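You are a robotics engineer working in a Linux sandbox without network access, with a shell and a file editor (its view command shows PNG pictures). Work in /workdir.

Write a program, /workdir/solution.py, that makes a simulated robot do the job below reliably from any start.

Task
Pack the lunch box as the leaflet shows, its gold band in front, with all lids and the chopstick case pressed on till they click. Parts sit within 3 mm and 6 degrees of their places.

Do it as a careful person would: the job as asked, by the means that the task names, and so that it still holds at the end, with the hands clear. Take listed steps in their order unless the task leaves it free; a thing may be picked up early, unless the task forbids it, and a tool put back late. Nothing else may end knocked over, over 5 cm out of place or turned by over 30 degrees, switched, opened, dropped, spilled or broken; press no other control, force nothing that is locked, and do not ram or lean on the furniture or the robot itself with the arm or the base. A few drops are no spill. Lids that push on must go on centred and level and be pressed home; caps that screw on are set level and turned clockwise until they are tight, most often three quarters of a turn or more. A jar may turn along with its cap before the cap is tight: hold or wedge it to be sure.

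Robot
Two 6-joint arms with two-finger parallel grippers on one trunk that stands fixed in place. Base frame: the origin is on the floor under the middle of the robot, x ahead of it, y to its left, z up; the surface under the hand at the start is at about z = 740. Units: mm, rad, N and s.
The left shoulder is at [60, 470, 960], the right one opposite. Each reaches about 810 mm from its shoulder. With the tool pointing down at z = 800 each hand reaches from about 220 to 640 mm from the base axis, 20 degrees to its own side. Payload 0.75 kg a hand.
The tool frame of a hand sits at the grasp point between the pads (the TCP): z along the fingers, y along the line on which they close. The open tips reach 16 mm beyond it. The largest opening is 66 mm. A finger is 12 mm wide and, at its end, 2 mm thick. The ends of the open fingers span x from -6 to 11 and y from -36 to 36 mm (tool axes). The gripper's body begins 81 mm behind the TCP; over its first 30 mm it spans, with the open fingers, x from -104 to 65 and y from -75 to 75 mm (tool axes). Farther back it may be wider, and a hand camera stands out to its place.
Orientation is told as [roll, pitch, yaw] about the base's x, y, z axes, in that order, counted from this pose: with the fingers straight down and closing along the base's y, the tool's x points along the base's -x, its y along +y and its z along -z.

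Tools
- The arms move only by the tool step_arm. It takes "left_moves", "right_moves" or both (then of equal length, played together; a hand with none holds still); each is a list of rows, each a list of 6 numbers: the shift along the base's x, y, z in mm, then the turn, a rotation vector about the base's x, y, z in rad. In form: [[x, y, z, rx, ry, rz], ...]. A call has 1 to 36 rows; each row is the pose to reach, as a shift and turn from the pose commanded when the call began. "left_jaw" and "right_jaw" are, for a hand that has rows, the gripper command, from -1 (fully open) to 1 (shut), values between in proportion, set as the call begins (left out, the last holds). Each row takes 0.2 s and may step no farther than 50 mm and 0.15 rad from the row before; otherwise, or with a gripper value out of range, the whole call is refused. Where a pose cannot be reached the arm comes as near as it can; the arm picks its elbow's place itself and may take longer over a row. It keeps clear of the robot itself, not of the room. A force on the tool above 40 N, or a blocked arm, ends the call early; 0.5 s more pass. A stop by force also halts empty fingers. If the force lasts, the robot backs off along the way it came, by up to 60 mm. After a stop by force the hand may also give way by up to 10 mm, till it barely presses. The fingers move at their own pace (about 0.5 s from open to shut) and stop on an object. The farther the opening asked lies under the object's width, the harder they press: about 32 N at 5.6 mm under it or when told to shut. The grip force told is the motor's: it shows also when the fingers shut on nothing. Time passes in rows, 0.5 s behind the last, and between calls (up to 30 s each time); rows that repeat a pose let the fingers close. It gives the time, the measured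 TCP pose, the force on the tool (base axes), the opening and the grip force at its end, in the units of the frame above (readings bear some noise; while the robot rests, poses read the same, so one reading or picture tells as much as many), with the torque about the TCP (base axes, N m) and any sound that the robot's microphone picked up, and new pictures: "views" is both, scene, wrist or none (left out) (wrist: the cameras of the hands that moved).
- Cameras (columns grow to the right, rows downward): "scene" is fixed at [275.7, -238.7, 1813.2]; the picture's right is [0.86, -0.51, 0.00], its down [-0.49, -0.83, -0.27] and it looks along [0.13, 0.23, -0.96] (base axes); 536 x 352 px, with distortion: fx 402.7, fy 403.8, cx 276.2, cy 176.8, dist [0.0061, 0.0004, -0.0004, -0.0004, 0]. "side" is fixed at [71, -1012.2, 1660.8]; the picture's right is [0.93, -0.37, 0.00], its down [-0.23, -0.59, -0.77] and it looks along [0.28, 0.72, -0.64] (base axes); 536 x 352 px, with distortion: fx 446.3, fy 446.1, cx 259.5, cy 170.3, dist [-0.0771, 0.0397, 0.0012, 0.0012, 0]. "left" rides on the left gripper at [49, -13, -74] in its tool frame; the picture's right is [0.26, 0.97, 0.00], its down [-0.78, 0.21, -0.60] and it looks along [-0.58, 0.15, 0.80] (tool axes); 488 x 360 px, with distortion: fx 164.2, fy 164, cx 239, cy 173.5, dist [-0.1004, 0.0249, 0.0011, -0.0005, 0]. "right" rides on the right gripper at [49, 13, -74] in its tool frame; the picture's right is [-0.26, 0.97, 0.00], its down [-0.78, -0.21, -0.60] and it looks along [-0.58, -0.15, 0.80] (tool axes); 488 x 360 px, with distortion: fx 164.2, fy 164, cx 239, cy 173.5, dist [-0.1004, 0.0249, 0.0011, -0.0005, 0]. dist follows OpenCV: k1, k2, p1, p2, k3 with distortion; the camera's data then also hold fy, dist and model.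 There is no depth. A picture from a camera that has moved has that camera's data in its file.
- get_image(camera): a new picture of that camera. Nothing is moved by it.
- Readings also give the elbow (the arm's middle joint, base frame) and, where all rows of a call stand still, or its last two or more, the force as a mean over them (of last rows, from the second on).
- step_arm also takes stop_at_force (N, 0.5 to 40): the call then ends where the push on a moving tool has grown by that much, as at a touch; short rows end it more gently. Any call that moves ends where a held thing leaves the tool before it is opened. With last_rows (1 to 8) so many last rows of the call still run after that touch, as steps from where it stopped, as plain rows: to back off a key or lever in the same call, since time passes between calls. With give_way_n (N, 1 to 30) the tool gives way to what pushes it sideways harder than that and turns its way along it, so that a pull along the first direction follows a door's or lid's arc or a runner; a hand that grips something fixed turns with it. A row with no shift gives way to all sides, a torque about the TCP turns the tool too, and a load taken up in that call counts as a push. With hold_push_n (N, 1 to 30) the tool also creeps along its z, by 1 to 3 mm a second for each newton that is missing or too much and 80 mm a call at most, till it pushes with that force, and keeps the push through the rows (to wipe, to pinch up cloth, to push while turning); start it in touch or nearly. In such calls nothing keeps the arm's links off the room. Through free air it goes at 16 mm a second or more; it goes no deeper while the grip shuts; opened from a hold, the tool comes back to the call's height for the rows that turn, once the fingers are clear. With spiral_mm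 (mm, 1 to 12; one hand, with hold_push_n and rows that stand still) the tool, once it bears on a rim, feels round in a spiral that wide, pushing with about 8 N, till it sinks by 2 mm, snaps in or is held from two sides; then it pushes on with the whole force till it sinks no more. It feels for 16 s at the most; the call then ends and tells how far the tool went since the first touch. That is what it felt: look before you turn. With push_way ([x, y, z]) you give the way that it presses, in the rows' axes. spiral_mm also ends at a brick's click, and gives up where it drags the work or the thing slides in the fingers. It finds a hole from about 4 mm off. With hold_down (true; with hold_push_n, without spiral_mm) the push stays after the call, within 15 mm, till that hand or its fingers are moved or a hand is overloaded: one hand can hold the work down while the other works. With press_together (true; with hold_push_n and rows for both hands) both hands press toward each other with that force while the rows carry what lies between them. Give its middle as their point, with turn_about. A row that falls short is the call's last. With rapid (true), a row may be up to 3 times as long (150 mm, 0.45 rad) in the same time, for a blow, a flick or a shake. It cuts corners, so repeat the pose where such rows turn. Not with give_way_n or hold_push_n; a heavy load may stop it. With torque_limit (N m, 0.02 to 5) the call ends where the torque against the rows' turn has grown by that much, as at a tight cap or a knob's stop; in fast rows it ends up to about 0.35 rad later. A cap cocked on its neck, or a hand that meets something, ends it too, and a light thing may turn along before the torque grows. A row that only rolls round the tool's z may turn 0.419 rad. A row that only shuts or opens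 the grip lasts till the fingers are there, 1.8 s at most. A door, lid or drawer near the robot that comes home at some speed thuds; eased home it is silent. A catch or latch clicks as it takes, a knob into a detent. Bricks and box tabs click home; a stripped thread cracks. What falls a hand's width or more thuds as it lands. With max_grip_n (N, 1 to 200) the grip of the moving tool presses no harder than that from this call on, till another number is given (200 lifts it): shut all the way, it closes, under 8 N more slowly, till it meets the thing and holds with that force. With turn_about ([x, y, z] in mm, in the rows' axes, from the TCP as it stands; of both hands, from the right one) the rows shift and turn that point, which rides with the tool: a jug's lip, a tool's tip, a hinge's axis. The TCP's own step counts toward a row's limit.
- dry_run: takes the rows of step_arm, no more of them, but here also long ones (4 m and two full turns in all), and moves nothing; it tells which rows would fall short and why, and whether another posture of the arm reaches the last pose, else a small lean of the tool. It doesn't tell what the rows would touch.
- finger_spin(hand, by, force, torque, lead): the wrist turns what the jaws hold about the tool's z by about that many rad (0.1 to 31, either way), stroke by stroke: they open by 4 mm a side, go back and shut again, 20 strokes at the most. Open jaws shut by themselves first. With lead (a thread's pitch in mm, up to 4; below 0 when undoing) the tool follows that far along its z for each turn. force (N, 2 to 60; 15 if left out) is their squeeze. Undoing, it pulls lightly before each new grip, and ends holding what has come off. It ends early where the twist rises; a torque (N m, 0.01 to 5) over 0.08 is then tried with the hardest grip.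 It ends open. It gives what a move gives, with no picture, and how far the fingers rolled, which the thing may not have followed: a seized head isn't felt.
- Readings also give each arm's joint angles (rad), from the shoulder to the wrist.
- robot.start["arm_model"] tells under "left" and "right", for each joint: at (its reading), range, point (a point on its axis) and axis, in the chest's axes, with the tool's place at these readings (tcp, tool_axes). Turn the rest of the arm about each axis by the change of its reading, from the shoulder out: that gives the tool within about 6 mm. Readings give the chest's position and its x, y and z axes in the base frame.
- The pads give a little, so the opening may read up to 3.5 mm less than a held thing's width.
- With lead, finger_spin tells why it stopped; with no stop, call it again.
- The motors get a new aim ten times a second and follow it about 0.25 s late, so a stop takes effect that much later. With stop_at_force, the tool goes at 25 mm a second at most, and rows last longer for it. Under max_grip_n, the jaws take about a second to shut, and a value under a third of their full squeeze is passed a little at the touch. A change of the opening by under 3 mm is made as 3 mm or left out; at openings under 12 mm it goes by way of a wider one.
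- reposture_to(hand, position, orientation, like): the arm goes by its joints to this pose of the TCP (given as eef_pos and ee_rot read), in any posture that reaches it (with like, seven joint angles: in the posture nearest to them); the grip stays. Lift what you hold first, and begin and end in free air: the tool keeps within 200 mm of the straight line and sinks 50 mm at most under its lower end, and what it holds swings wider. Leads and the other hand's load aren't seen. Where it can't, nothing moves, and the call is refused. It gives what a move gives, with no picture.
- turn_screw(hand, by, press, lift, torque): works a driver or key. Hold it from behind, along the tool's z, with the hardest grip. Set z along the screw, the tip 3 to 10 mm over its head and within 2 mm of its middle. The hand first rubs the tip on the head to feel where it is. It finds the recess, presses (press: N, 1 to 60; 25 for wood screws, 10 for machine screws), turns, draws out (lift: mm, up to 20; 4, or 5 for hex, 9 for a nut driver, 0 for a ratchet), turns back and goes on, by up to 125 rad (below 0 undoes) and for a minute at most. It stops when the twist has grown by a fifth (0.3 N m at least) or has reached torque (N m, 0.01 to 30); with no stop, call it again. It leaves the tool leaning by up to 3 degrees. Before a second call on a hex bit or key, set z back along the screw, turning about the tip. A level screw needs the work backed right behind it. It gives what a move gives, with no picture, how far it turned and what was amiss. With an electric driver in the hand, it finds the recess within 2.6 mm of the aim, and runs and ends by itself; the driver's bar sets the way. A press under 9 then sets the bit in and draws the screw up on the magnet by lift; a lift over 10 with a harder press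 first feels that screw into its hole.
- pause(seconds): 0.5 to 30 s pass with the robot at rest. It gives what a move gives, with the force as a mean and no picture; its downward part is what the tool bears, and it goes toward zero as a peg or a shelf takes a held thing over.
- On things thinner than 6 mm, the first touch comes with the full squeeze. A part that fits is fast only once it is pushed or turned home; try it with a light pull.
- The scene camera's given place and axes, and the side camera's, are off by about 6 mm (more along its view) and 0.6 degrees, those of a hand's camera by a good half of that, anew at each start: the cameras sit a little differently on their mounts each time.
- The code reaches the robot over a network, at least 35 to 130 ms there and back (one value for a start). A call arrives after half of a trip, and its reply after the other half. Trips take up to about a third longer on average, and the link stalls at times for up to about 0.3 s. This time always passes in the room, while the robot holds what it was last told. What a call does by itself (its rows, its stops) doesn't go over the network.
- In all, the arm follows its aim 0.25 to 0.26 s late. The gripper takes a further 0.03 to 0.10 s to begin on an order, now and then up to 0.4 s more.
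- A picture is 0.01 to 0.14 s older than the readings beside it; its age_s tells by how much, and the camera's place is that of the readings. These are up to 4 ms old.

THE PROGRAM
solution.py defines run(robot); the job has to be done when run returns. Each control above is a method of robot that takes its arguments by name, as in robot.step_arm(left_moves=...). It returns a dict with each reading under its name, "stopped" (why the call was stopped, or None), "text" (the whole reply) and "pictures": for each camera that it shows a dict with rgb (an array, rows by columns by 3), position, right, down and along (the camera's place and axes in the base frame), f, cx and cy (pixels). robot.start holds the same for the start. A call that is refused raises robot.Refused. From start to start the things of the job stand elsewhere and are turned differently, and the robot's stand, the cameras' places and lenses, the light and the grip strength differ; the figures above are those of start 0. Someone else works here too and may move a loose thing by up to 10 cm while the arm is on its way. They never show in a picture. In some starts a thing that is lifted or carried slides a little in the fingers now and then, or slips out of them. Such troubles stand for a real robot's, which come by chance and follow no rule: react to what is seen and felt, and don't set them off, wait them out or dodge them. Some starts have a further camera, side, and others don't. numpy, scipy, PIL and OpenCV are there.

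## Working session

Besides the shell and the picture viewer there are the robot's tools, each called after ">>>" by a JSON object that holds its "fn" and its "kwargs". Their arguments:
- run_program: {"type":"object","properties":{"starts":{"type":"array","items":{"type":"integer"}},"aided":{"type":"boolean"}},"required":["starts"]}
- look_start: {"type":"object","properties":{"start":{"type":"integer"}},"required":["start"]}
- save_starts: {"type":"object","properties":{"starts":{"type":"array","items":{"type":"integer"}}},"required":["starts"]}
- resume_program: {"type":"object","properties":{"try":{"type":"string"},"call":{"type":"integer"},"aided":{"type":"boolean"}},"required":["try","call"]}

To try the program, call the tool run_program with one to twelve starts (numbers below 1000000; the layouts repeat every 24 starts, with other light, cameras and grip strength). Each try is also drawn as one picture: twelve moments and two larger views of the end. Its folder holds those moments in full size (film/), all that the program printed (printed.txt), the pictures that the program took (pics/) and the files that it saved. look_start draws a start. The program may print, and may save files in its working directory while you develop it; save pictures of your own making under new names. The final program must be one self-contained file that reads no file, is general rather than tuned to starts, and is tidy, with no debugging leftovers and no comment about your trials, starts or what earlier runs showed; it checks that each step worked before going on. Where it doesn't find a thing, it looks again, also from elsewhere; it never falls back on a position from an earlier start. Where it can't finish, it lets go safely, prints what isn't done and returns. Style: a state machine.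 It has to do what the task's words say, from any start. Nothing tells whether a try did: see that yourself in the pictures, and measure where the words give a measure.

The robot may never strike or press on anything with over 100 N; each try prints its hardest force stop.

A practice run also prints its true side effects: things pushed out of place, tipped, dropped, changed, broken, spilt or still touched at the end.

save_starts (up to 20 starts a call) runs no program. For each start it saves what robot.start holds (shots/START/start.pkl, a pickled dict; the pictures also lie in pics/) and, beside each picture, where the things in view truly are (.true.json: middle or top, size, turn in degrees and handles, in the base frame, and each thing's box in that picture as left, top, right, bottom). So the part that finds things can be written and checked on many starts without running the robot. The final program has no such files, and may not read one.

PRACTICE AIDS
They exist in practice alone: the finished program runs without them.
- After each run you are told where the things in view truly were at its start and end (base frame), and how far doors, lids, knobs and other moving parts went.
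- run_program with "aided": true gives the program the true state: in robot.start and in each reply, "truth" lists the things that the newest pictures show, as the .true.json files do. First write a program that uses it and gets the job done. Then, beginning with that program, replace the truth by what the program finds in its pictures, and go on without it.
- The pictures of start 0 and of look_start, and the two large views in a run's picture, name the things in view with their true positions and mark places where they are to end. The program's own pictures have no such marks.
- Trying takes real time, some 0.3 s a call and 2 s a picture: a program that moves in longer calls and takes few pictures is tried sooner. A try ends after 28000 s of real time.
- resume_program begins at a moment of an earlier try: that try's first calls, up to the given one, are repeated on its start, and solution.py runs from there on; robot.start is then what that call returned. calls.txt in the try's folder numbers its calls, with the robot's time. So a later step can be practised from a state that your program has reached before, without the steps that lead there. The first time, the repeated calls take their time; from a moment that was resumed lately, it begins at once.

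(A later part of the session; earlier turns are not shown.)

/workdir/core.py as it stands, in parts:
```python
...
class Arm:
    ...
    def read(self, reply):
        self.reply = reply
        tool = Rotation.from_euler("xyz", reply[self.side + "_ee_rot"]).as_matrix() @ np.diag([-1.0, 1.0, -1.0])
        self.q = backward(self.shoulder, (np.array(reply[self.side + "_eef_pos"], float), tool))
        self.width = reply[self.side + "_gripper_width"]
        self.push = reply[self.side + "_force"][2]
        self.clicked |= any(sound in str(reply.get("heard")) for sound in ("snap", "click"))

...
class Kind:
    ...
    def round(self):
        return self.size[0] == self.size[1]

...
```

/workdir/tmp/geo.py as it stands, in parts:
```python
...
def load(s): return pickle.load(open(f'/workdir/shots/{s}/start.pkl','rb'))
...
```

```bash
cd /workdir; grep -v -e ' cand ' -e STATE -e ' sink ' runs/021_start12/dbg.txt | cut -c1-130 | awk '{ $2=""; print }' | sed -n '5,190p'
```

```text
[89  station [391. -99. 740.] -24.000000000000004 [29.7 8.6 inf inf inf inf 6.4 3. ]
[101  level left -1.92 [423.3 206.4 744. ]
[103  plan right 0.5 [ 0. 0. 21.] 0.0 False
[107  part kimchi cup right [-0. 1.7 -0.1 -0. ] 1.0 49
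[110  part kimchi cup right [ 0. -0.1 -0.2 -0. ] 1.0 48
[117  gripped 39.9 6.2 [-1.4 -0.2 1.1 0.1 0. -0.1]
[122  held [0. 0. 0. 0. 0. 0.] ([0.34, 0.31], 11) 39.9
[122  part box lid right [-1.5 -2.1 -0. -1.2] 0.92 24
[126  held [0. 0. 0. 0. 0. 0.] ([0.42, 0.26], 14) 39.9
[126  part box lid right [0. 0. 0. 0.] 0.0 0
[129  over [ 0.2 -0.1 0.9 -0.2 -0.4 0.4]
[130  down [-0.6 0.8 -0.7 0.3 0.1 -0.5] 3.0
[136  part kimchi cup right [-0.8 1.9 -0.2 -0. ] 0.96 47
[136  plan right 2.1 [0. 0. 7.] 0.0 False
[139  part cup lid right [-0.5 1. -0.3 0. ] 1.0 58
[142  part cup lid right [ 0.1 -0.1 -0.5 -0. ] 1.0 56
[146  gripped 46.2 9.6 [-1.8 -1.1 -1.2 -0.3 0.7 -0.6]
[151  held [ 1.6 -0.7 0.8 0.8 2.3 -0. ] ([0.78], 31) 46.2
[151  part box lid right [ 1.1 1.8 -0. 0.1] 0.86 6
[159  held [-0.2 0.1 -0.3 1. 1.3 -0. ] ([0.8], 32) 46.2
[159  part box lid right [ 1.1 2.1 -0. 0.1] 1.0 7
[163  held [-0.2 0.2 -0.3 1. 1.2 0. ] ([0.82], 33) 46.2
[163  part box lid right [0.1 0.6 0. 0.1] 0.93 14
[168  over [ 0.5 0.1 -0.5 0.3 0.2 -0.3]
[169  down [-0.2 0.5 0.5 -0. 0.1 -0.3] 2.7
[175  part cup lid right [ 0.7 0.3 -0.7 -0. ] 1.0 58
[175  plan right 2.4 [0. 0. 7.] 0.0 False
[178  part cup lid right [-0.8 0. -0.3 0. ] 1.0 58
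[181  part cup lid right [ 0.1 -0.1 -0.4 -0. ] 1.0 56
[186  gripped 46.2 7.5 [-0.4 -0.3 0.4 -0.4 0.1 -0. ]
[191  held [-1. -0.4 -2.5 3.2 14.9 0.1] ([0.69, 0.86], 36) 46.2
[191  part box lid right [-0.3 0.3 -0. 0.2] 0.86 6
[199  held [-0. 0.1 -0.1 0.7 0.2 -0. ] ([0.79], 33) 46.2
[199  part box lid right [ 0.5 0.6 -0. 0.4] 0.89 17
[203  held [-0. 0.2 -0.3 0.8 0.3 -0. ] ([0.74], 32) 46.2
[203  part box lid right [-0.1 -0. -0.1 0. ] 1.0 37
[205  over [ 0.3 -0.5 -0.8 -0.3 0.3 -0.2]
[206  down [-1.3 0.7 0.4 0. 0.1 -0.3] 2.7
[212  part cup lid right [-1.3 0.8 -0.8 0. ] 0.98 57
[216  box right [-0.8 0.5 -0. -0. ] 0.95 20
[219  wall 3.6
[227  box right [ 2.9 -1.4 -0.2 -0.4] 0.93 88
[227  station error [ 2.9 -1.4] -0.2
[230  box right [-0.7 0.3 -0.4 0. ] 0.94 67
[238  level right -1.22 [ 353.2 -131.2 744. ]
[244  box left [ 0. -1.7 -0.3 -0.2] 0.97 90
[251  level left -0.51 [352.9 -21. 744. ]
[253  plan left 27.5 [65. 0. 35.] 20.0 True
[256  part long divider left [-0.3 0.9 0.2 -0.4] 0.94 175
[259  part long divider left [0.3 0.7 0.1 0.3] 0.9 123
[262  part long divider left [-0.1 0.3 0.1 0.2] 0.78 98
[267  gripped 2.2 33.6 [ 0. 0.8 -0.1 0.1 -0.2 -0.6]
[272  held [ 1.8 0. 0.1 0.3 -1. 1.3] ([0.97], 28) 2.2
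[272  box left [-0.5 0. -0. -0.3] 0.97 29
[276  held [ 0.4 -0.4 0. -0. -0.7 0.5] ([0.93], 27) 2.2
[276  box left [-0. -0. -0. 0.1] 0.96 25
[279  over [-0.7 -0.2 -1.1 0.1 0.2 0. ]
[298  down [ 0.1 2.2 2.8 -0.5 0.5 0.4] 12.8
[305  box left [ 0.3 0.2 -0. -0.2] 0.9 53
[305  part long divider left [-0.2 -2.4 0.3 -0.2] 0.89 119
[305  PLACED long divider [ 2.4 -0.2 0. ] 0.1 False
[305  plan left 9.8 [50. 0. 35.] 20.0 True
[308  part short divider left [ 4.7 0.8 0.3 -0.6] 0.87 124
[312  part short divider left [ 0.6 0.5 -0.2 -0.8] 0.47 56
[316  plan left 10.5 [50. 0. 35.] 20.0 True
[319  part short divider left [-0.2 0.2 0.3 -0. ] 0.87 124
[322  part short divider left [-0.1 0.9 -0.1 -0. ] 0.76 86
[325  part short divider left [0.1 1. 0.1 0.2] 0.75 81
[329  gripped 2.2 33.5 [-1.3 1. -1.1 -0. 0.8 -0.3]
[334  held [ 2.5 0.1 -0.5 -0.2 0.8 1.7] ([0.65, 0.58], 17) 2.2
[334  box left [0. 0. 0.4 0.4] 0.93 37
[338  held [ 0.2 -0.4 -0. 0.1 -0.2 0.6] ([0.73], 19) 2.2
[338  box left [0. 0.1 0.6 0.1] 0.88 28
[342  over [ 0.6 0.4 -1. -0. -0.1 -0.1]
[364  down [-2.7 -1.7 0.3 -0.1 -0.7 0.5] 14.2
[371  box left [ 0.5 -0.2 0.4 -0.3] 0.96 54
[371  part short divider left [ 4.8 0.1 -0.1 0.2] 0.65 73
[371  PLACED short divider [4.8 0.1 0. ] 0.1 False
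[371  plan right 1.1 [-20. 0. 35.] 0.0 True
[375  part short divider right [-3.5 0.7 0.1 -0.2] 0.82 113
[378  part short divider right [-0.9 -0.3 -0. -0.3] 0.91 105
[381  part short divider right [-0.3 0.3 0. -0. ] 0.91 103
[387  gripped 2.2 33.1 [-1. 0.1 0.6 -0.4 0.1 -0. ]
[392  held [-0. -0.7 0.1 -1.1 -0.3 -0.3] ([0.92], 47) 2.2
[392  box right [1.1 1. 0.3 0.5] 0.9 37
[396  held [ 0. -0. 0. -0. -0.1 0. ] ([0.94], 48) 2.2
[396  box right [-0. 0. 0.2 0.2] 0.97 32
[401  over [-0.5 -0.6 0.5 -0.1 -0.1 0.3]
[420  down [ 0.1 1. -0.2 0. 0. 0.1] 17.4
[427  box right [-0.9 0.2 -0. 0. ] 1.0 45
[427  part short divider right [ 0.4 -0.4 -0.1 -0.7] 0.89 105
[427  PLACED short divider [ 0.4 -0.4 0. ] 0.4 False
[427  plan left 14.8 [ 0. 0. 13.5] 15.0 True
[431  part croquette left [-0.8 1.9 0.1 0. ] 1.0 56
[434  part croquette left [ 0.2 -0.2 0.2 -0. ] 1.0 56
[441  gripped 41.2 4.1 [-0.1 0.7 0. -0.2 0.3 0.4]
[446  held [0. 0.4 0.1 0. 0. 0.3] 0.9161998274406519 41.2
[446  box left [ 0.5 -0.4 -0. -0.7] 0.85 28
[450  held [0.1 0. 0.1 0. 0. 0. ] 0.9050452304310791 41.2
[450  box left [-0.4 0.2 0. -0. ] 0.93 25
[453  over [-0.6 0.4 -1.4 -0.2 -0. 0.2]
[454  down [-1.3 1. 1.7 0.4 0.4 0.5] 6.4
[460  box left [0.4 0.3 0. 0. ] 0.95 40
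[460  skin croquette [-2.2 1.5 0.6] 0.89
[460  PLACED croquette [-1.5 -2.2 0. ] 0.3 False
[460  plan right 6.3 [ 0. 0. 13.5] 0.0 True
[464  skin croquette [-0.4 0.9 0. ] 0.88
[467  skin croquette [-0.2 -0. 0.4] 0.86
[474  gripped 41.1 3.2 [-0.1 -0.5 1. 0.5 0.1 -0.2]
[479  held [-0.2 0.6 -1.1 0. 0. -1.2] 0.8739383048501582 41.2
[479  box right [-0.3 0. -0. 0.1] 1.0 17
[483  box left [-0.1 -0.3 0.3 -0.1] 0.97 119
[487  held [-0.2 0.1 -0.4 0. 0. 0. ] 0.8746280863753881 41.2
[487  box right [-0.2 0. -0. 0.1] 1.0 17
[491  held [-0. -0. -0.1 -0. 0. 0.5] 0.8581639181383429 41.2
[491  box right [-0.5 1.1 0.1 0.1] 0.96 26
[495  over [ 0.1 -0.5 -0.1 -0.3 -0.3 0. ]
[496  down [-0.5 0.1 0.8 -0.2 -0.4 -0. ] 2.6
[502  box right [ 0.1 -0.5 -0. -0.1] 0.92 35
[502  skin croquette [-0.6 -0.1 0.3] 0.88
[502  PLACED croquette [ 0.1 -0.6 0. ] 0.1 False
[502  plan left 7.5 [ 0. 0. 13.5] 5.0 True
[506  part croquette left [-0.5 1.2 0.1 -0. ] 1.0 56
[509  part croquette left [-0.2 0.2 0. -0. ] 1.0 56
[514  gripped 41.1 3.7 [ 0.1 0.2 0.7 -0.4 0.2 0.1]
[519  held [ 0.6 -0.1 0.3 -0. -0. 0.1] 0.8973106355446068 41.2
[519  box left [-0.2 0. -0. -0.2] 0.95 40
[523  held [-0.1 -0.1 0.2 0. 0. -0.4] 0.9016940813297161 41.2
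[523  box left [-0.5 -0.1 -0. -0.1] 0.96 50
[528  over [ 1.6 -0.8 2.4 -0.3 -0.6 0.4]
[529  down [ 1.5 0.1 2. 0.2 -0.4 -0.2] 3.7
[535  box left [ 1.4 -0. 0. -0.4] 0.91 63
[535  skin croquette [0.5 0.2 1.2] 0.79
[535  PLACED croquette [-0.2 0.5 0. ] 0.7 False
[535  plan left 1.7 [ 0. 0. 15.5] 0.0 False
[538  part chicken bite left [-1.7 1.4 0. -0. ] 1.0 54
[541  part chicken bite left [ 0.1 -0. 0.1 0. ] 1.0 55
[546  gripped 38.2 4.1 [-0.3 0.8 0.1 -0.1 0.1 -0.3]
[551  held [-0.8 -0.8 1. -0. -0. -1.2] 0.6542772620447161 38.1
[551  box left [ 0.1 -0.5 0. 0.2] 0.93 43
[555  held [ 0.3 0. -0.5 -0. -0. 0.3] 0.6855118368625917 38.1
[555  box left [ 0.3 0.2 -0. -0. ] 0.97 37
[560  over [ 1.2 -0.7 0.8 -0.1 -0.2 0.1]
[561  down [ 0.4 0.6 0.2 0.1 -0.1 -0.5] 5.2
[567  box left [-0.1 -0.9 -0.1 -0.3] 0.89 57
[567  skin chicken bite [ 0.8 1. -2.4] 0.73
[567  plan right 2.5 [ 0. 0. 15.5] 0.0 True
[571  skin chicken bite [-0.3 2. -2.4] 0.39
[571  part chicken bite right [0.1 0.9 0. 0. ] 0.85 46
[574  part chicken bite right [0.6 0.2 0. 0. ] 0.56 30
[580  gripped 37.8 4.0 [-0.6 0.4 -0.4 0.3 -0.1 0. ]
[585  held [ 1.4 0.1 2.1 0. 0. -6.4] 0.5588379227962889 37.8
[585  box right [-0.4 4.9 0.1 0.2] 0.61 19
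[589  box left [ 0.3 0.7 0.4 -0. ] 0.96 120
[593  held [ 0.5 -0.1 0.8 0. 0. -0.3] 0.5475706660467574 37.8
[593  box right [-0.3 2.6 0. -0. ] 0.75 27
[597  held [ 0.2 -0.1 0.4 -0. -0. 0.3] 0.5603801077622128 37.8
[597  box right [-0.4 -0.4 -0.1 0.1] 0.8 40
[599  over [ 0.5 0.4 1.5 0.2 -0.2 0. ]
[600  down [-0.3 0.8 2. 0.2 -0.1 0.1] 5.6
[606  box right [0.4 0.1 0. 0. ] 0.82 56
[606  skin chicken bite [-0.3 1.5 -0. ] 0.73
[606  PLACED chicken bite [-1.5 -0.3 0. ] 0.0 False
[606  plan left 1.8 [ 0. 0. 15.5] 0.0 False
[610  part chicken bite left [-1.6 0.9 0. -0. ] 0.98 53
[613  part chicken bite left [-0.3 0.2 0. -0. ] 0.98 54
[617  gripped 37.9 2.9 [-0.5 0.8 -2. 0.5 0.1 -0.3]
[622  held [ 0.4 -0.7 0.3 -0. -0. -8. ] 0.6993408606466273 37.9
[622  box left [ 0.1 -1.7 0.1 -0.3] 0.94 47
[626  held [-0.3 -0. 0.4 0. 0. 1.4] 0.6905094381227261 37.9
[626  box left [ 0.3 -0.1 0.1 0.2] 0.97 34
[629  over [-0.6 0.4 -0.5 -0.4 0.3 0.3]
[630  down [-0.6 1.5 0.7 0.1 0.3 -0.2] 4.6
[636  box left [-0.8 0. 0. 0.1] 0.88 69
[636  skin chicken bite [ 0.2 0.8 -1.3] 0.74
[636  plan right 2.6 [ 0. 0. 15.5] 0.0 True
[640  skin chicken bite [0.6 2.4 2.1] 0.42
[640  part chicken bite right [ 0.7 0.8 -0. 0. ] 0.85 46
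[643  part chicken bite right [ 0.1 0.1 -0. 0. ] 0.48 26
[650  gripped 38.4 5.0 [-0.8 -1.6 -0.3 -0.7 0.5 -0.6]
[655  held [ 0.2 0.1 -0.1 0. -0. -3.1] 0.6080254067168935 38.4
[655  box right [0.4 1.3 0.1 0.3] 0.82 33
[659  held [ 0.2 0. 0.2 0. -0. -0.6] 0.6512064399601929 38.4
[659  box right [-0.2 0.4 0. -0.1] 0.81 39
[663  over [-0.1 0.7 0.6 0.2 0.2 -0.2]
[664  down [-0.7 1.1 -0.1 0.2 0.4 -0.3] 3.6
```

```bash
cd /workdir; awk -F'[][ ]' '$2>=666' runs/021_start12/dbg.txt | grep -v -e ' cand ' -e STATE | cut -c1-150 | awk '{ $2=""; print }' | awk -F'[][ ]' '($2<845 && /PLACED|skin|down/) || $2>=845'
```

```text
[670  skin chicken bite [-0.6 0.8 0.6] 0.83
[670  PLACED chicken bite [-0.8 -0.6 0. ] 0.4 False
[696  down [ 1.8 0.7 0.7 0.2 0.1 -0.7] 4.0
[702  skin rice roll [ 2. 0.4 -0.2] 0.99
[702  PLACED rice roll [-0.4 2. 0. ] 0.1 False
[706  skin rice roll [-0.1 3.1 -0. ] 0.99
[709  skin rice roll [-0. -0.1 0. ] 0.99
[726  down [-1.1 0.5 0.8 -0.2 0.3 -0.3] 4.5
[732  skin rice roll [ 0.3 1.2 -0. ] 0.99
[732  PLACED rice roll [-1.2 0.3 0. ] 0.0 False
[755  down [-0.1 0.8 -0.1 0.3 0. 0. ] 4.0
[761  skin rice roll [0.8 0.9 0.1] 0.98
[761  PLACED rice roll [-0.9 0.8 0. ] 0.0 False
[787  down [-0. 0.8 0.5 0. 0.3 -0.6] 3.9
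[793  PLACED kimchi cup [-1. 0.3 0. ] 0.0 False
[818  down [ 0.2 1. 0.4 0.3 0.1 -0.5] 6.5
[824  PLACED kimchi cup [-1.4 0. 0. ] 0.0 False
[847  over [-0.3 0.5 -0.8 -0.1 -0.1 0.1]
[849  sink 1.5 [-0.7 0.7 -0.2] [0.4, 0.5, 3.2] 46.5
[850  sink 3.0 [-1.3 0.2 -2.1] [1.9, -0.3, 3.3] 46.5
[851  sink 4.5 [-1.3 0.2 -3.8] [0.7, 1.2, 3.8] 46.5
[852  sink 6.0 [-1.1 0.5 -4.9] [0.1, -0.4, 4.7] 46.5
[853  sink 7.5 [-0.9 0.4 -5.6] [1.5, 0.9, 5.0] 46.5
[854  sink 9.0 [-1.6 -0.3 -8.4] [-1.6, -3.1, 4.2] 46.5
[855  sink 10.5 [-1.7 -0.8 -9.9] [-2.8, -5.1, 3.9] 46.5
[856  sink 12.0 [ -1.7 -0.8 -10.2] [-1.9, -3.6, 5.7] 46.5
[857  sink 13.5 [ -1.5 -0.6 -10.7] [-2.0, -3.4, 8.3] 46.5
[857  down [-1.6 -0.6 1.4 -0.7 0.1 -0.2] 8.3
[864  part cup lid right [-1.2 0.4 0. -0. ] 1.0 57
[872  sink 1.5 [-1. -1.9 -2. ] [-2.7, -2.6, 1.7] 0.0
[873  sink 3.0 [-0.8 -1.2 -3.9] [0.7, -0.5, 3.0] 0.0
[874  sink 4.5 [-0.5 -0.8 -4.1] [0.4, 0.3, 3.4] 0.0
[875  sink 6.0 [-0.7 -0.8 -5.8] [-0.8, -1.1, 5.1] 0.0
[876  sink 7.5 [-0.6 -0.8 -5.8] [-2.3, -2.7, 6.5] 0.0
[877  sink 9.0 [-0.4 -0.5 -6. ] [-1.1, -0.4, 8.0] 0.0
[877  contact [-0.4 -0.4 -0. ] 8.0
[878  sink 1.5 [0.2 0.3 3. ] [0.5, 0.2, 8.6] 0.0
[879  sink 3.0 [0.2 0.3 2.9] [-2.9, -6.0, 11.8] 0.0
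[880  sink 4.5 [0.2 0.3 2.9] [-0.2, -0.4, 12.2] 0.0
[881  sink 6.0 [0.3 0.4 2.7] [-0.6, -1.2, 14.5] 0.0
[882  sink 7.5 [0.3 0.4 2.7] [2.7, 3.1, 16.1] 0.0
[883  sink 9.0 [0.4 0.4 2.6] [3.0, 1.7, 17.4] 0.0
[884  sink 10.5 [0.3 0.4 2.6] [2.3, 1.9, 16.9] 0.0
[885  sink 12.0 [0.3 0.4 2.5] [1.9, 2.4, 18.8] 0.0
[886  KEY heard snap
[886  sink 13.5 [0.1 0.1 1.7] [-2.3, -3.2, 19.6] 0.0
[886  pressed [-0.6 -0.6 -1.3] 19.6
[891  box right [ 0.4 -0.4 0.1 0.1] 0.95 90
[891  part cup lid right [-0.3 0.5 0.1 -0. ] 1.0 57
[891  PLACED cup lid [-1.8 -1.2 0. ] 0.0 True
[891  plan right 2.4 [0. 0. 7.] 0.0 True
[894  part cup lid right [-0.4 0.1 0.2 -0. ] 1.0 57
[897  part cup lid right [-0. -0. 0.4 0. ] 1.0 57
[901  gripped 46.4 7.4 [-0.3 -0.1 0.6 -0.1 -0.3 0.1]
[906  held [ 0.8 -0.7 1. 1.4 0.8 -0. ] ([0.79], 33) 46.4
[906  box right [-0.4 0.1 0.2 0.1] 0.92 83
[910  held [ 0.5 -0.1 0.3 1.9 1.1 0. ] ([0.76], 32) 46.4
[910  box right [ 0.2 0.1 0. -0.2] 0.95 72
[913  over [ 0.5 -0.6 -1. 0.1 0.1 -0. ]
[914  down [ 0.2 0.5 1.8 -0. 0. -0. ] 6.9
[920  box right [-0. -0. 0. 0.] 0.96 89
[920  part cup lid right [0.1 1.4 0.2 0. ] 1.0 57
[920  PLACED cup lid [-1.4 0.1 0. ] 0.0 True
[920  plan right 2.3 [0. 0. 7.] 0.0 True
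[923  part cup lid right [-1.4 -0.4 -0.7 -0. ] 1.0 58
[926  part cup lid right [-0.1 0.4 -1.1 0. ] 0.96 55
[932  gripped 46.6 5.8 [-1.2 0.1 0.2 -0.1 0. -0.3]
[937  held [ 1.1 -0.9 0.3 1.4 2. 0. ] ([0.71], 29) 46.6
[937  box right [-0.4 0.5 0.2 -0.2] 0.92 46
[937  part kimchi cup right [-0.4 0.3 -0. 0. ] 0.92 11
[941  held [0. 0. 0. 0. 0. 0.] ([0.39, 0.49], 16) 46.6
[941  box right [ 0.4 0.2 0.2 -0.3] 0.91 48
[941  part kimchi cup right [-0.1 -0.7 -0. 0. ] 0.83 5
[945  over [-0.1 -0.4 -0.5 -0.2 -0.4 -0.3]
[947  sink 1.5 [-0.9 -0.9 -1.9] [0.3, 1.2, 3.5] 46.6
[948  sink 3.0 [-0.7 -0.7 -3.1] [0.8, 0.3, 2.8] 46.6
[949  sink 4.5 [-0.7 -0.7 -4.1] [0.5, 0.0, 4.1] 46.6
[950  sink 6.0 [-0.7 -1. -6.2] [0.0, -0.3, 3.6] 46.6
[951  sink 7.5 [-0.3 -0.8 -6.7] [-0.7, -0.7, 4.7] 46.6
[952  sink 9.0 [-0.1 -0.2 -7. ] [0.0, 1.1, 6.1] 46.6
[953  sink 10.5 [-0.7 -1.5 -9.1] [1.3, 1.2, 4.8] 46.6
[954  sink 12.0 [-0.8 -1.4 -9.9] [1.6, 0.2, 6.2] 46.6
[955  sink 13.5 [ -0.6 -1.2 -10.6] [-0.3, 0.8, 7.4] 46.6
[956  sink 15.0 [ -0.4 -1. -12.2] [0.8, 0.8, 7.5] 46.6
[957  sink 16.5 [ -0.9 -1.4 -14.2] [-1.0, -2.2, 7.1] 46.6
[957  down [-0.9 -1.5 -2.2 -0.5 -0.2 0.2] 7.1
[964  part cup lid right [ 0.2 0.2 -0.3 -0. ] 0.98 56
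[972  sink 1.5 [-0.4 -0. -0.9] [1.2, 0.5, 4.0] 0.0
[973  sink 3.0 [-0.3 0.4 -3. ] [0.7, 0.7, 2.2] 0.0
[974  sink 4.5 [-0.5 0.3 -4.5] [0.2, 0.7, 3.7] 0.0
[975  sink 6.0 [-0.7 0.1 -5.6] [0.7, 1.2, 3.1] 0.0
[976  sink 7.5 [-0.8 0.1 -6.1] [-0.4, -1.7, 6.4] 0.0
[977  sink 9.0 [-0.6 0.5 -6.2] [-4.1, -3.5, 8.4] 0.0
[977  contact [-0.7 0.5 -0.2] 8.4
[978  sink 1.5 [0.3 1.4 2.6] [1.1, 0.7, 11.8] 0.0
[979  sink 3.0 [0.3 1.4 2.6] [-0.7, -1.5, 11.4] 0.0
[980  sink 4.5 [0.4 1.5 2.5] [0.7, 0.8, 14.7] 0.0
[981  sink 6.0 [0.5 1.5 2.4] [-1.0, -2.6, 17.0] 0.0
[982  sink 7.5 [0.3 1.3 1.9] [-3.0, -3.5, 17.8] 0.0
[983  KEY heard snap
[983  sink 9.0 [0.1 1. 1.4] [-0.3, 0.0, 18.2] 0.0
[983  pressed [-0.7 0.3 -1.6] 18.2
[988  box right [ 0.2 -0.3 0.3 -0. ] 0.96 74
[988  part cup lid right [ 0.1 0.8 -0.1 0. ] 0.96 55
[988  PLACED cup lid [-2.4 0.4 0. ] 0.0 True
[988  plan right 1.5 [0. 0. 7.] 0.0 True
[991  part cup lid right [-0.3 0.2 -0.2 -0. ] 0.98 56
[994  part cup lid right [-0. -0.2 -0.1 0. ] 0.96 55
[998  gripped 46.5 6.2 [-0.5 0.6 0.2 -0.5 0.2 -0.3]
[1003  held [ 0.6 -0.6 0.4 0.4 0.2 -0. ] ([0.81], 34) 46.5
[1003  box right [-0.3 -0.3 0.1 0.1] 0.96 51
[1007  held [0. 0. 0. 0. 0. 0.] ([0.49, 0.5], 20) 46.5
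[1007  box right [-0.3 0.4 0.2 -0. ] 0.9 47
[1009  over [-0.5 -0. -0.1 0. 0. 0.2]
[1010  down [-0.9 0.2 0.7 0.1 0.1 -0.5] 6.4
[1016  box right [0.5 0.2 0.2 0.1] 0.94 73
[1016  part cup lid right [-1. 0.7 -0.2 -0. ] 1.0 57
[1016  PLACED cup lid [-0.7 -1. 0. ] 0.0 True
[1016  plan right 1.0 [ 0. 0. 22.] 0.0 True
[1019  box right [ 0.7 -1.1 0.6 0.5] 0.93 88
[1022  part box lid right [-0. 0.3 -0. 0.2] 1.0 63
[1025  part box lid right [ 0.1 0.7 -0.5 0.3] 1.0 72
[1028  part box lid right [-0.3 -0.2 -0.9 0.2] 1.0 72
[1033  gripped 27.8 33.5 [ 0.1 -0.1 0.5 -0.1 0.1 -0.6]
[1038  held [ 0.4 0.2 -1.4 0.6 -0.1 0.1] ([0.88], 44) 27.8
[1038  box right [-0.1 1. 0. -0.4] 0.51 31
[1042  held [ 0. 0.1 -0.1 0.3 -0.2 0. ] ([0.9], 45) 27.8
[1042  box right [-0.1 0.6 0.1 -0. ] 0.65 34
[1046  over [ 0.4 0.3 0.2 -0.3 -0.5 0. ]
[1048  sink 1.5 [-0.5 -0.3 -1.3] [1.1, 1.4, 1.0] 27.8
[1049  sink 3.0 [-0.6 -0.2 -2.5] [1.1, -0.1, 1.7] 27.8
[1050  sink 4.5 [-0.4 -0.1 -4. ] [0.4, 0.3, 2.1] 27.8
[1051  sink 6.0 [-0.5 -0.2 -4.7] [0.5, 0.2, 1.8] 27.8
[1052  sink 7.5 [-0.9 -0.2 -5.1] [0.3, 0.4, 2.8] 27.8
[1053  sink 9.0 [-0.9 -0.4 -5.7] [-0.5, -1.7, 4.0] 27.8
[1054  sink 10.5 [-0.5 -1.2 -8.5] [1.3, 1.3, 1.7] 27.8
[1055  sink 12.0 [-0.4 -1.1 -8.8] [-1.7, -3.9, 4.7] 27.8
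[1056  sink 13.5 [ 0. -0.7 -9.2] [2.1, 1.4, 6.6] 27.8
[1056  down [ 0.1 -0.8 2.8 -0.4 -0.2 0.3] 6.6
[1057  sink 1.5 [1. 0.2 3.9] [2.6, 4.2, 4.8] 27.8
[1058  sink 3.0 [1. 0. 3.7] [-2.9, -5.9, 6.0] 27.8
[1059  sink 4.5 [1. 0. 3.6] [2.9, 1.6, 10.0] 27.8
[1060  sink 6.0 [1. 0. 3.5] [2.6, 1.3, 11.3] 27.8
[1061  sink 7.5 [1. 0. 3.4] [5.6, 6.6, 13.0] 27.8
[1062  sink 9.0 [1. 0. 3.4] [2.1, 1.7, 13.3] 27.8
[1063  sink 10.5 [ 1. -0.1 3.3] [6.4, 6.2, 16.3] 27.8
[1064  sink 12.0 [ 0.9 -0.1 3.3] [2.0, 1.3, 15.1] 27.8
[1065  sink 13.5 [ 0.9 -0.1 3.4] [1.9, 2.4, 18.3] 27.8
[1066  sink 15.0 [ 0.9 -0.2 3.4] [-1.1, -2.7, 16.5] 27.8
[1067  sink 16.5 [ 0.9 -0.2 3.4] [-1.4, -3.8, 17.2] 27.8
[1068  KEY heard snap
[1068  sink 18.0 [ 1.3 -0.4 2.4] [5.6, 7.3, 19.4] 27.8
[1068  pressed [ 0.2 -1.5 0.9 -0.1 0.4 0.3] 19.4
[1075  part box lid right [-0.4 -1.7 0.5 -0.1] 0.97 70
[1075  PLACED box lid [ 1.7 -0.4 0. ] 0.1 True
[1075  plan right 1.1 [ 0. 0. 14.] 0.0 True
[1078  part chopstick case right [-1.7 0.3 -0.3 0. ] 0.98 163
[1081  part chopstick case right [-0.2 -0.1 -0.4 0.1] 1.0 151
[1084  part chopstick case right [ 0.3 1. -1. 0. ] 1.0 133
[1091  gripped 16.8 32.7 [-0.5 0.3 0.3 0.5 0.1 -0.2]
[1096  held [-0.9 0.5 -1. -0. -0.5 0.4] ([0.97], 77) 16.8
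[1096  part box lid right [-6.5 0.1 0. 0. ] 0.13 3
[1100  box left [ 0.4 -3.1 0.3 -0.2] 0.64 74
[1103  box left [ 0.2 -2.7 1. -0.3] 0.73 105
[1107  held [-0.3 -0.1 -0.2 -0. -0.4 -0.1] ([0.96], 77) 16.8
[1107  part box lid right [-6.2 -0.2 0. 2.8] 0.18 4
[1111  held [ 0. -0. 0.1 -0.1 0.1 -0.1] ([0.97], 77) 16.8
[1111  part box lid right [ 0.1 -0. -0. -0. ] 0.29 5
[1116  over [-0.4 0.1 0.7 0.2 -0.2 0.4]
[1118  sink 1.5 [-1.1 -0.3 -2.2] [-2.1, -3.5, 2.7] 16.8
[1119  sink 3.0 [-1.1 -0.1 -3.8] [-1.4, -1.8, 2.3] 16.8
[1120  sink 4.5 [-1. -0.2 -5.3] [-1.5, -2.9, 2.0] 16.8
[1121  sink 6.0 [-0.5 0.4 -6.5] [2.5, 2.0, 2.6] 16.8
[1122  sink 7.5 [-0.4 0.7 -7.6] [-1.5, -1.1, 3.0] 16.8
[1123  sink 9.0 [-0.2 0.6 -8.8] [3.1, 1.5, 4.1] 16.8
[1124  sink 10.5 [-0.2 0.8 -9.3] [0.2, 0.3, 2.8] 16.8
[1125  sink 12.0 [ -0.3 0. -11.1] [-0.3, -1.2, 3.6] 16.8
[1126  sink 13.5 [ -0.3 0.1 -11.2] [-1.2, -2.3, 4.5] 16.8
[1127  sink 15.0 [ -0.2 0.6 -11.9] [-5.1, -7.6, 5.9] 16.8
[1128  sink 16.5 [ -0.2 0.6 -11.9] [-1.7, -2.8, 7.4] 16.8
[1128  down [-0.2 0.6 0.1 -0. 0.1 -0.5] 7.4
[1129  sink 1.5 [0.8 1.7 4.6] [-3.4, -5.0, 7.8] 16.8
[1130  sink 3.0 [0.8 1.7 4.6] [2.2, 2.4, 10.0] 16.8
[1131  sink 4.5 [0.8 1.7 4.5] [-3.9, -5.5, 10.5] 16.8
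[1132  sink 6.0 [0.8 1.7 4.5] [1.7, 1.2, 12.9] 16.8
[1133  sink 7.5 [0.8 1.7 4.4] [4.5, 5.9, 16.9] 16.8
[1134  sink 9.0 [0.7 1.6 4.4] [0.1, -2.5, 13.4] 16.8
[1135  sink 10.5 [0.7 1.6 4.4] [0.7, -0.2, 17.1] 16.8
[1136  sink 12.0 [0.8 1.6 4.3] [3.4, 5.2, 18.8] 16.8
[1137  sink 13.5 [0.7 1.6 4.4] [1.1, -1.4, 17.7] 16.8
[1138  sink 15.0 [0.7 1.6 4.3] [-0.1, -0.7, 19.6] 16.8
[1139  KEY heard snap
[1139  sink 16.5 [0.6 1.3 3.4] [-2.9, -3.5, 17.5] 16.8
[1139  pressed [-0.4 0.1 -1.1 -0.5 0.2 -0.3] 17.5
[1146  part chopstick case right [-2.4 -0.6 -0.5 -1.2] 1.0 135
[1146  PLACED chopstick case [-0.6 2.4 0. ] 0.7 True
```

```bash
cd /workdir; ls runs/021_start12 runs/021_start12/film | head -40; cat tmp/rel.py; cd tmp; python rel.py 021_start12 -1
```

```text
runs/021_start12:
calls.txt
dbg.txt
extra.pkl
film
film.png
log.pkl
pics
printed.txt
solution.py

runs/021_start12/film:
00_0s.png
01_51s.png
02_111s.png
03_199s.png
04_311s.png
05_477s.png
06_655s.png
07_854s.png
08_1053s.png
09_1300s.png
10_1603s.png
11_1952s.png
"python rel.py run [call]: truth relative to the box"
import pickle,sys,numpy as np
def rel(T):
    b=next(t for t in T if t['name']=='lunch box'); a=np.radians(b['yaw']); R=np.array([[np.cos(a),np.sin(a)],[-np.sin(a),np.cos(a)]]); out=[]
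    for t in T:
        d=R@(np.array(t['centre'][:2])-b['centre'][:2])
        if t is not b and abs(d[0])<125 and abs(d[1])<95: out.append(f"{t['name'][:12]} {d[0]:.1f},{d[1]:.1f} z{t['foot_top_z'][0]-740:.0f} y{(t['yaw']-b['yaw']+180)%360-180:.0f} t{t['tilt']}")
    return f"box {b['centre']} {b['yaw']} t{b['tilt']} | "+' | '.join(out)
if __name__=='__main__':
    L=pickle.load(open(f'/workdir/runs/{sys.argv[1]}/log.pkl','rb')); base=pickle.load(open(f'/workdir/runs/{sys.argv[1]}/extra.pkl','rb')).get('base',0)
    for c in sys.argv[2:]: print(c,rel(L[int(c)-base if int(c)>0 else int(c)][2]['truth']))
-1 box [378.0, -79.0, 767.0] -90.0 t0 | long divider 0.0,0.0 z4 y0 t0 | short divide 0.0,0.0 z4 y89 t0 | small croque -30.0,42.0 z4 y-1 t0 | small croque -81.0,44.0 z4 y-1 t0 | chicken bite 79.0,42.0 z4 y-2 t0 | chicken bite 29.0,42.0 z4 y0 t0 | rice roll sl -32.0,-42.0 z4 y-1 t0 | rice roll sl -84.0,-41.0 z4 y-1 t0 | kimchi cup 79.0,-44.0 z4 y-114 t0 | kimchi cup 28.0,-42.0 z4 y37 t0 | cup lid 28.0,-42.0 z26 y45 t0 | cup lid 79.0,-44.0 z26 y106 t0 | lunch box li 0.0,0.0 z47 y0 t0 | chopstick ca 0.0,0.0 z75 y-1 t0
```

```bash
cd /workdir/tmp; cat > placed.py <<'E'
"python placed.py run...: measured vs true offsets at each PLACED"
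import pickle,sys,re,numpy as np
KEY={'long':'long divider','short':'short divider','croquette':'small croq','chicken':'chicken','rice':'rice','kimchi':'kimchi cup','cup':'cup lid','box':'lunch box lid','chopstick':'chopstick'}
def rel(T,key):
    b=next((t for t in T if t['name']=='lunch box'),None)
    if b is None: return []
    a=np.radians(b['yaw']); R=np.array([[np.cos(a),np.sin(a)],[-np.sin(a),np.cos(a)]]); out=[]
    for t in T:
        d=R@(np.array(t['centre'][:2])-b['centre'][:2])
        if t['name'].startswith(key) and abs(d[0])<115 and abs(d[1])<87:
            if key[:4] in('long','shor','lunc','chop'): p=np.zeros(2)
            else: p=np.array([np.sign(d[0])*(81.5 if abs(d[0])>56 else 30.5),np.sign(d[1])*42.25])
            out.append((p,d-p,(t['yaw']-b['yaw']+180)%360-180))
    return out
for run in sys.argv[1:]:
    L=pickle.load(open(f'/workdir/runs/{run}/log.pkl','rb')); base=pickle.load(open(f'/workdir/runs/{run}/extra.pkl','rb')).get('base',0)
    side=''
    for l in open(f'/workdir/runs/{run}/dbg.txt'):
        m=re.match(r'\[(\d+) .*plan (\w+)',l)
        if m: side=m[2]
        m=re.match(r'\[(\d+) \S+ PLACED (\w+)(.*)',l)
        if m:
            T=L[int(m[1])-base][2].get('truth',[])
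            print(m[1],side,m[2],m[3],' | '.join(f'{p[0]:.0f}: {d[0]:.1f},{d[1]:.1f} y{y:.0f}' for p,d,y in rel(T,KEY[m[2]])))
E
python placed.py 021_start12; python - <<'E'
import pickle
L=pickle.load(open('/workdir/runs/021_start12/log.pkl','rb'))
print(L[-3][2]['truth'][:3])
E
cat /workdir/runs/021_start12/printed.txt | head; head -5 /workdir/runs/021_start12/calls.txt | cut -c1-200
```

```text
305 left long  divider [ 2.4 -0.2  0. ] 0.1 False 0: 1.0,0.0 y0
371 left short  divider [4.8 0.1 0. ] 0.1 False 0: 1.0,1.0 y90
427 right short  divider [ 0.4 -0.4  0. ] 0.4 False 0: 1.0,0.0 y90
460 left croquette  [-1.5 -2.2  0. ] 0.3 False -30: -1.2,-2.8 y0
502 right croquette  [ 0.1 -0.6  0. ] 0.1 False -30: -0.2,-1.8 y0
535 left croquette  [-0.2  0.5  0. ] 0.7 False -30: -0.2,0.2 y-1 | -82: -0.3,0.3 y0
606 right chicken  bite [-1.5 -0.3  0. ] 0.0 False 82: -2.2,0.1 y-1
670 right chicken  bite [-0.8 -0.6  0. ] 0.4 False 82: -3.2,0.1 y-1 | 30: -2.2,-0.8 y0
702 left rice  roll [-0.4  2.   0. ] 0.1 False -30: -0.8,1.7 y-1
732 right rice  roll [-1.2  0.3  0. ] 0.0 False -30: -0.5,0.2 y-1
761 left rice  roll [-0.9  0.8  0. ] 0.0 False -30: -0.5,0.2 y-1 | -82: -1.5,1.3 y-1
793 right kimchi  cup [-1.   0.3  0. ] 0.0 False 30: -0.5,0.2 y39
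824 right kimchi  cup [-1.4  0.   0. ] 0.0 False 82: -1.5,-0.8 y-113 | 30: -0.5,0.2 y39
891 right cup  lid [-1.8 -1.2  0. ] 0.0 True 30: -2.5,-0.8 y46
920 right cup  lid [-1.4  0.1  0. ] 0.0 True 30: -1.5,0.2 y46
988 right cup  lid [-2.4  0.4  0. ] 0.0 True 30: -2.5,0.2 y46 | 82: -3.5,0.2 y106
1016 right cup  lid [-0.7 -1.   0. ] 0.0 True 30: -2.5,0.2 y46 | 82: -1.5,-1.8 y106
1075 right box  lid [ 1.7 -0.4  0. ] 0.1 True 0: 0.0,0.0 y0
1146 right chopstick  case [-0.6  2.4  0. ] 0.7 True 0: 0.0,0.0 y-1
[{'name': 'lunch box', 'centre': [378.0, -79.0, 767.0], 'size': [228.0, 173.0, 54.0], 'yaw': -90.0, 'tilt': 0, 'foot_top_z': [740.0, 794.0]}, {'name': 'long divider', 'centre': [378.0, -79.0, 767.0], 'size': [218.0, 4.0, 46.0], 'yaw': -90.0, 'tilt': 0, 'foot_top_z': [744.0, 790.0]}, {'name': 'short divider', 'centre': [378.0, -79.0, 767.0], 'size': [163.0, 4.0, 46.0], 'yaw': -1.0, 'tilt': 0, 'foot_top_z': [744.0, 790.0]}]
1 1.3 s reposture_to
2 4.5 s step_arm
3 5.3 s reposture_to
4 8.2 s step_arm
5 11.6 s step_arm
```

```bash
cd /workdir/tmp; cat rep.py | head -40; cat ed.py; python - <<'E'
import pickle,numpy as np
np.set_printoptions(suppress=True,precision=1,linewidth=170)
L=pickle.load(open('/workdir/runs/021_start7/log.pkl','rb'))
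for i in range(258,270):
    n,k,r=L[i]
    b=[t for t in r.get('truth',[]) if t['name']=='lunch box']
    print(i,n,len(k.get('right_moves',[])),np.array(k.get('right_moves',[[0]*6])[-1])*[1,1,1,100,100,100],r.get('right_eef_pos'),r.get('right_ee_rot'),r.get('right_force'),b and (b[0]['centre'],b[0]['yaw']))
E
```

```text
"replay helpers: Views from logs"
import sys; sys.path.insert(0,'/workdir')
import pickle, numpy as np, cv2
import core as C
from geo import save, grid, load
np.set_printoptions(suppress=True,precision=2,linewidth=170)
class Fake:
    def __init__(s,start): s.start=start
def arms_of(start): return {h:C.Arm(Fake(start),h) for h in ('left','right')}
def views_of(run):
    L=pickle.load(open(f'/workdir/runs/{run}/log.pkl','rb')); A=arms_of(L[0][2]); V=[]
    try:
        X=pickle.load(open(f'/workdir/runs/{run}/extra.pkl','rb'))
        for a,c in zip(A.values(),X['cal']):
            a.offset,a.mount=c[:2]
            if len(c)>2: a.base=c[2]
        A['left'].X=X
    except (FileNotFoundError,KeyError): pass
    for i,e in enumerate(L):
        r=e[2]
        if 'left_eef_pos' in r:
            for a in A.values(): a.read(r)
        for c,p in (r.get('pictures') or {}).items():
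            if c in A: v=C.View(p,A[c]); v.i=i; V.append(v)
    for a in A.values():
        W=[v for v in V if v.arm is a]
        a.tint=C.tint_of(W[:12])
    return L,A,V
def draw(v,pts=(),k=1,mask=True,gamma=.8):
    im=255*(v.rgb/255)**gamma
    if mask: im[v.hidden>0]=im[v.hidden>0]*.8+[0,0,50]
    im=cv2.resize(im.clip(0,255).astype(np.uint8),None,fx=k,fy=k,interpolation=cv2.INTER_CUBIC)
    for X,c in pts:
        for u in v.project(np.array(X).reshape(-1,3)): cv2.circle(im,tuple(int(round((x+.5)*k-.5)) for x in u),1 if k>1 else 0,c,-1)
    return im
import harness, builtins
builtins.say=lambda *a: None
_L={}
def log_of(run):
    if run not in _L: _L.clear(); _L[run]=pickle.load(open(f'/workdir/runs/{run}/log.pkl','rb')),pickle.load(open(f'/workdir/runs/{run}/extra.pkl','rb'))
import os
os.chdir('/workdir/src')
def sub(f,*pairs):
    s=open(f).read()
    for a,b in pairs:
        assert s.count(a)==1,(f,a,s.count(a)); s=s.replace(a,b)
    open(f,'w').write(s)
def cut(f,a,b,new):
    s=open(f).read(); i=s.index(a); j=s.index(b,i) if b else len(s); open(f,'w').write(s[:i]+new+s[j:])
258 get_image 0 [0 0 0 0 0 0] None None None ([462.0, -33.0, 767.0], -92.0)
259 step_arm 8 [  0.1  -1.3 -15.1  -0.   -0.   -0.3] [549.3, -74.3, 824.4] [0.021, -0.55, 1.561] [-10.6, -6.7, 2.4] ([462.0, -33.0, 767.0], -92.0)
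260 step_arm 8 [ 1.2  0.8  2.8  0.7 -0.5 -0.4] [550.5, -72.9, 828.9] [0.012, -0.559, 1.562] [-3.6, -1.4, 3.4] ([462.0, -33.0, 767.0], -92.0)
261 step_arm 6 [  1.4   0.  -30.1   0.   -0.1  -0.7] [551.9, -71.4, 800.2] [0.007, -0.568, 1.557] [3.0, 2.0, 3.3] ([462.0, -33.0, 767.0], -92.0)
262 step_arm 5 [ 0.  0. -0. -0.  0. -0.] [551.9, -71.9, 799.7] [0.007, -0.563, 1.555] [-6.4, -4.2, 4.5] ([462.0, -33.0, 767.0], -92.0)
263 step_arm 21 [-165.4   17.1    8.1   -0.8   -0.3   -9.4] [391.9, -61.1, 797.3] [0.015, -0.539, 1.45] [8.9, 6.0, -5.3] ([302.0, -16.0, 767.0], -96.0)
264 step_arm 4 [ 0.  0. -0.  0. -0.  0.] [384.9, -57.9, 796.1] [0.017, -0.542, 1.458] [9.0, 6.8, -4.6] ([302.0, -15.0, 767.0], -96.0)
265 step_arm 7 [10.4 -4.7 25.   0.4 -0.5 -0.8] [390.4, -62.4, 816.9] [0.019, -0.532, 1.455] [-1.0, 1.1, -6.9] ([301.0, -16.0, 767.0], -97.0)
266 step_arm 5 [-1.2 -0.4 22.5  0.1  0.1  0.3] [390.5, -62.5, 838.8] [0.021, -0.531, 1.454] [0.7, 0.0, -6.5] ([301.0, -16.0, 767.0], -97.0)
267 step_arm 3 [ 0.  0.  0.  0. -0. -0.] [391.3, -61.7, 840.5] [0.023, -0.541, 1.456] [2.4, 1.7, -5.2] ([301.0, -16.0, 767.0], -97.0)
268 step_arm 12 [-86.9  44.  144.8 -57.2  24.  -26.9] [308.6, -14.3, 997.8] [0.088, 0.058, 1.171] [-5.5, -8.4, -3.3] ([301.0, -16.0, 767.0], -97.0)
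269 pause 0 [0 0 0 0 0 0] [308.7, -14.2, 997.8] [0.088, 0.058, 1.171] [-5.4, -8.9, -1.7] ([301.0, -16.0, 767.0], -97.0)
```

```bash
cd /workdir/tmp; cat > moved.py <<'E'
"python moved.py run...: things that jump between replies while no hand is shut"
import pickle,sys,numpy as np
for run in sys.argv[1:]:
    try: L=pickle.load(open(f'/workdir/runs/{run}/log.pkl','rb'))
    except Exception as e: print(run,e); continue
    last={}; hand={}
    for i,(n,k,r) in enumerate(L):
        for h in('left','right'):
            if h+'_eef_pos' in r: hand[h]=(np.array(r[h+'_eef_pos']),r[h+'_gripper_width'])
        T=r.get('truth',[]); cur={}
        for t in T: cur.setdefault(t['name'],[]).append(t)
        for name,ts in cur.items():
            old=last.get(name,[])
            if len(ts)>=len(old):
                if len(ts)==len(old):
                    for a,b in zip(old,ts):
                        d=np.linalg.norm(np.subtract(a['centre'],b['centre'])); near=min(np.linalg.norm(p-b['centre']) for p,w in hand.values())
                        if d>6 and all(w>62 for p,w in hand.values()) and name not in('cup lid','kimchi cup') or d>6 and near>45 and all(w>62 for p,w in hand.values()):
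                            print(run,i,name,a['centre'],a['yaw'],'->',b['centre'],b['yaw'],'hand',round(near))
                last[name]=ts
E
python moved.py 014_start7 016_start7 018_start7 018_start3 020_start7 021_start12 | head -30
```

```text
(no output)
```

```bash
cd /workdir/tmp; python - <<'E'
import pickle,numpy as np
for run in ['014_start7','015_start7','016_start7','017_start7','018_start7','019_start7','020_start7']:
    L=pickle.load(open(f'/workdir/runs/{run}/log.pkl','rb')); last=None; n=0
    for i,(nm,k,r) in enumerate(L):
        c=sorted((t['centre'],t['yaw']) for t in r.get('truth',[]) if t['name'].startswith('chicken'))
        if len(c)==2 and c!=last and n<3:
            print(run,i,nm,c,r.get('left_eef_pos'),r.get('left_gripper_width')); last=c; n+=1
E
```

```text
019_start7 0 start [([295.0, 232.0, 760.0], -99.0), ([374.0, 219.0, 760.0], -99.0)] [363.1, 205.3, 986.3] 65.9
019_start7 136 step_arm [([295.0, 232.0, 760.0], -99.0), ([344.0, 216.0, 760.0], -97.0)] [343.7, 260.5, 808.7] 0.0
019_start7 214 step_arm [([295.0, 232.0, 760.0], -100.0), ([344.0, 216.0, 760.0], -97.0)] [294.7, 236.2, 781.1] 35.4
020_start7 0 start [([295.0, 232.0, 760.0], -99.0), ([374.0, 219.0, 760.0], -99.0)] [363.1, 205.3, 986.3] 65.9
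020_start7 474 step_arm [([296.0, 231.0, 760.0], -102.0), ([374.0, 219.0, 760.0], -99.0)] [297.8, 240.2, 772.8] 38.1
020_start7 475 step_arm [([297.0, 232.0, 780.0], -102.0), ([374.0, 219.0, 760.0], -99.0)] [297.8, 241.2, 792.3] 38.1
```

```bash
cd /workdir/tmp; cat v.py; python v.py 021_start12 1 1025 1038 1042 1075 1096 1111; echo
```

```text
"python v.py run idx... : show pictures by call index (zoom)"
from rep import *
run=sys.argv[1]; L,A,V=views_of(run); k=float(sys.argv[2]); ims=[]
for a in sys.argv[3:]:
    a=a.split(':'); v=next(v for v in V if v.i==int(a[0])); im=draw(v,k=k,mask=False)
    if len(a)>1:
        x0,y0,x1,y1=[int(int(t)*k) for t in a[1].split(',')]; im=im[y0:y1,x0:x1]
    ims.append(np.ascontiguousarray(im))
h=max(i.shape[0] for i in ims); w=max(i.shape[1] for i in ims); n=max(1,min(len(ims),1500//w))
out=np.zeros((h*((len(ims)+n-1)//n),w*n,3),np.uint8)
for j,i in enumerate(ims): out[j//n*h:j//n*h+i.shape[0],j%n*w:j%n*w+i.shape[1]]=i
cv2.imwrite('a.png',out[...,::-1])
```

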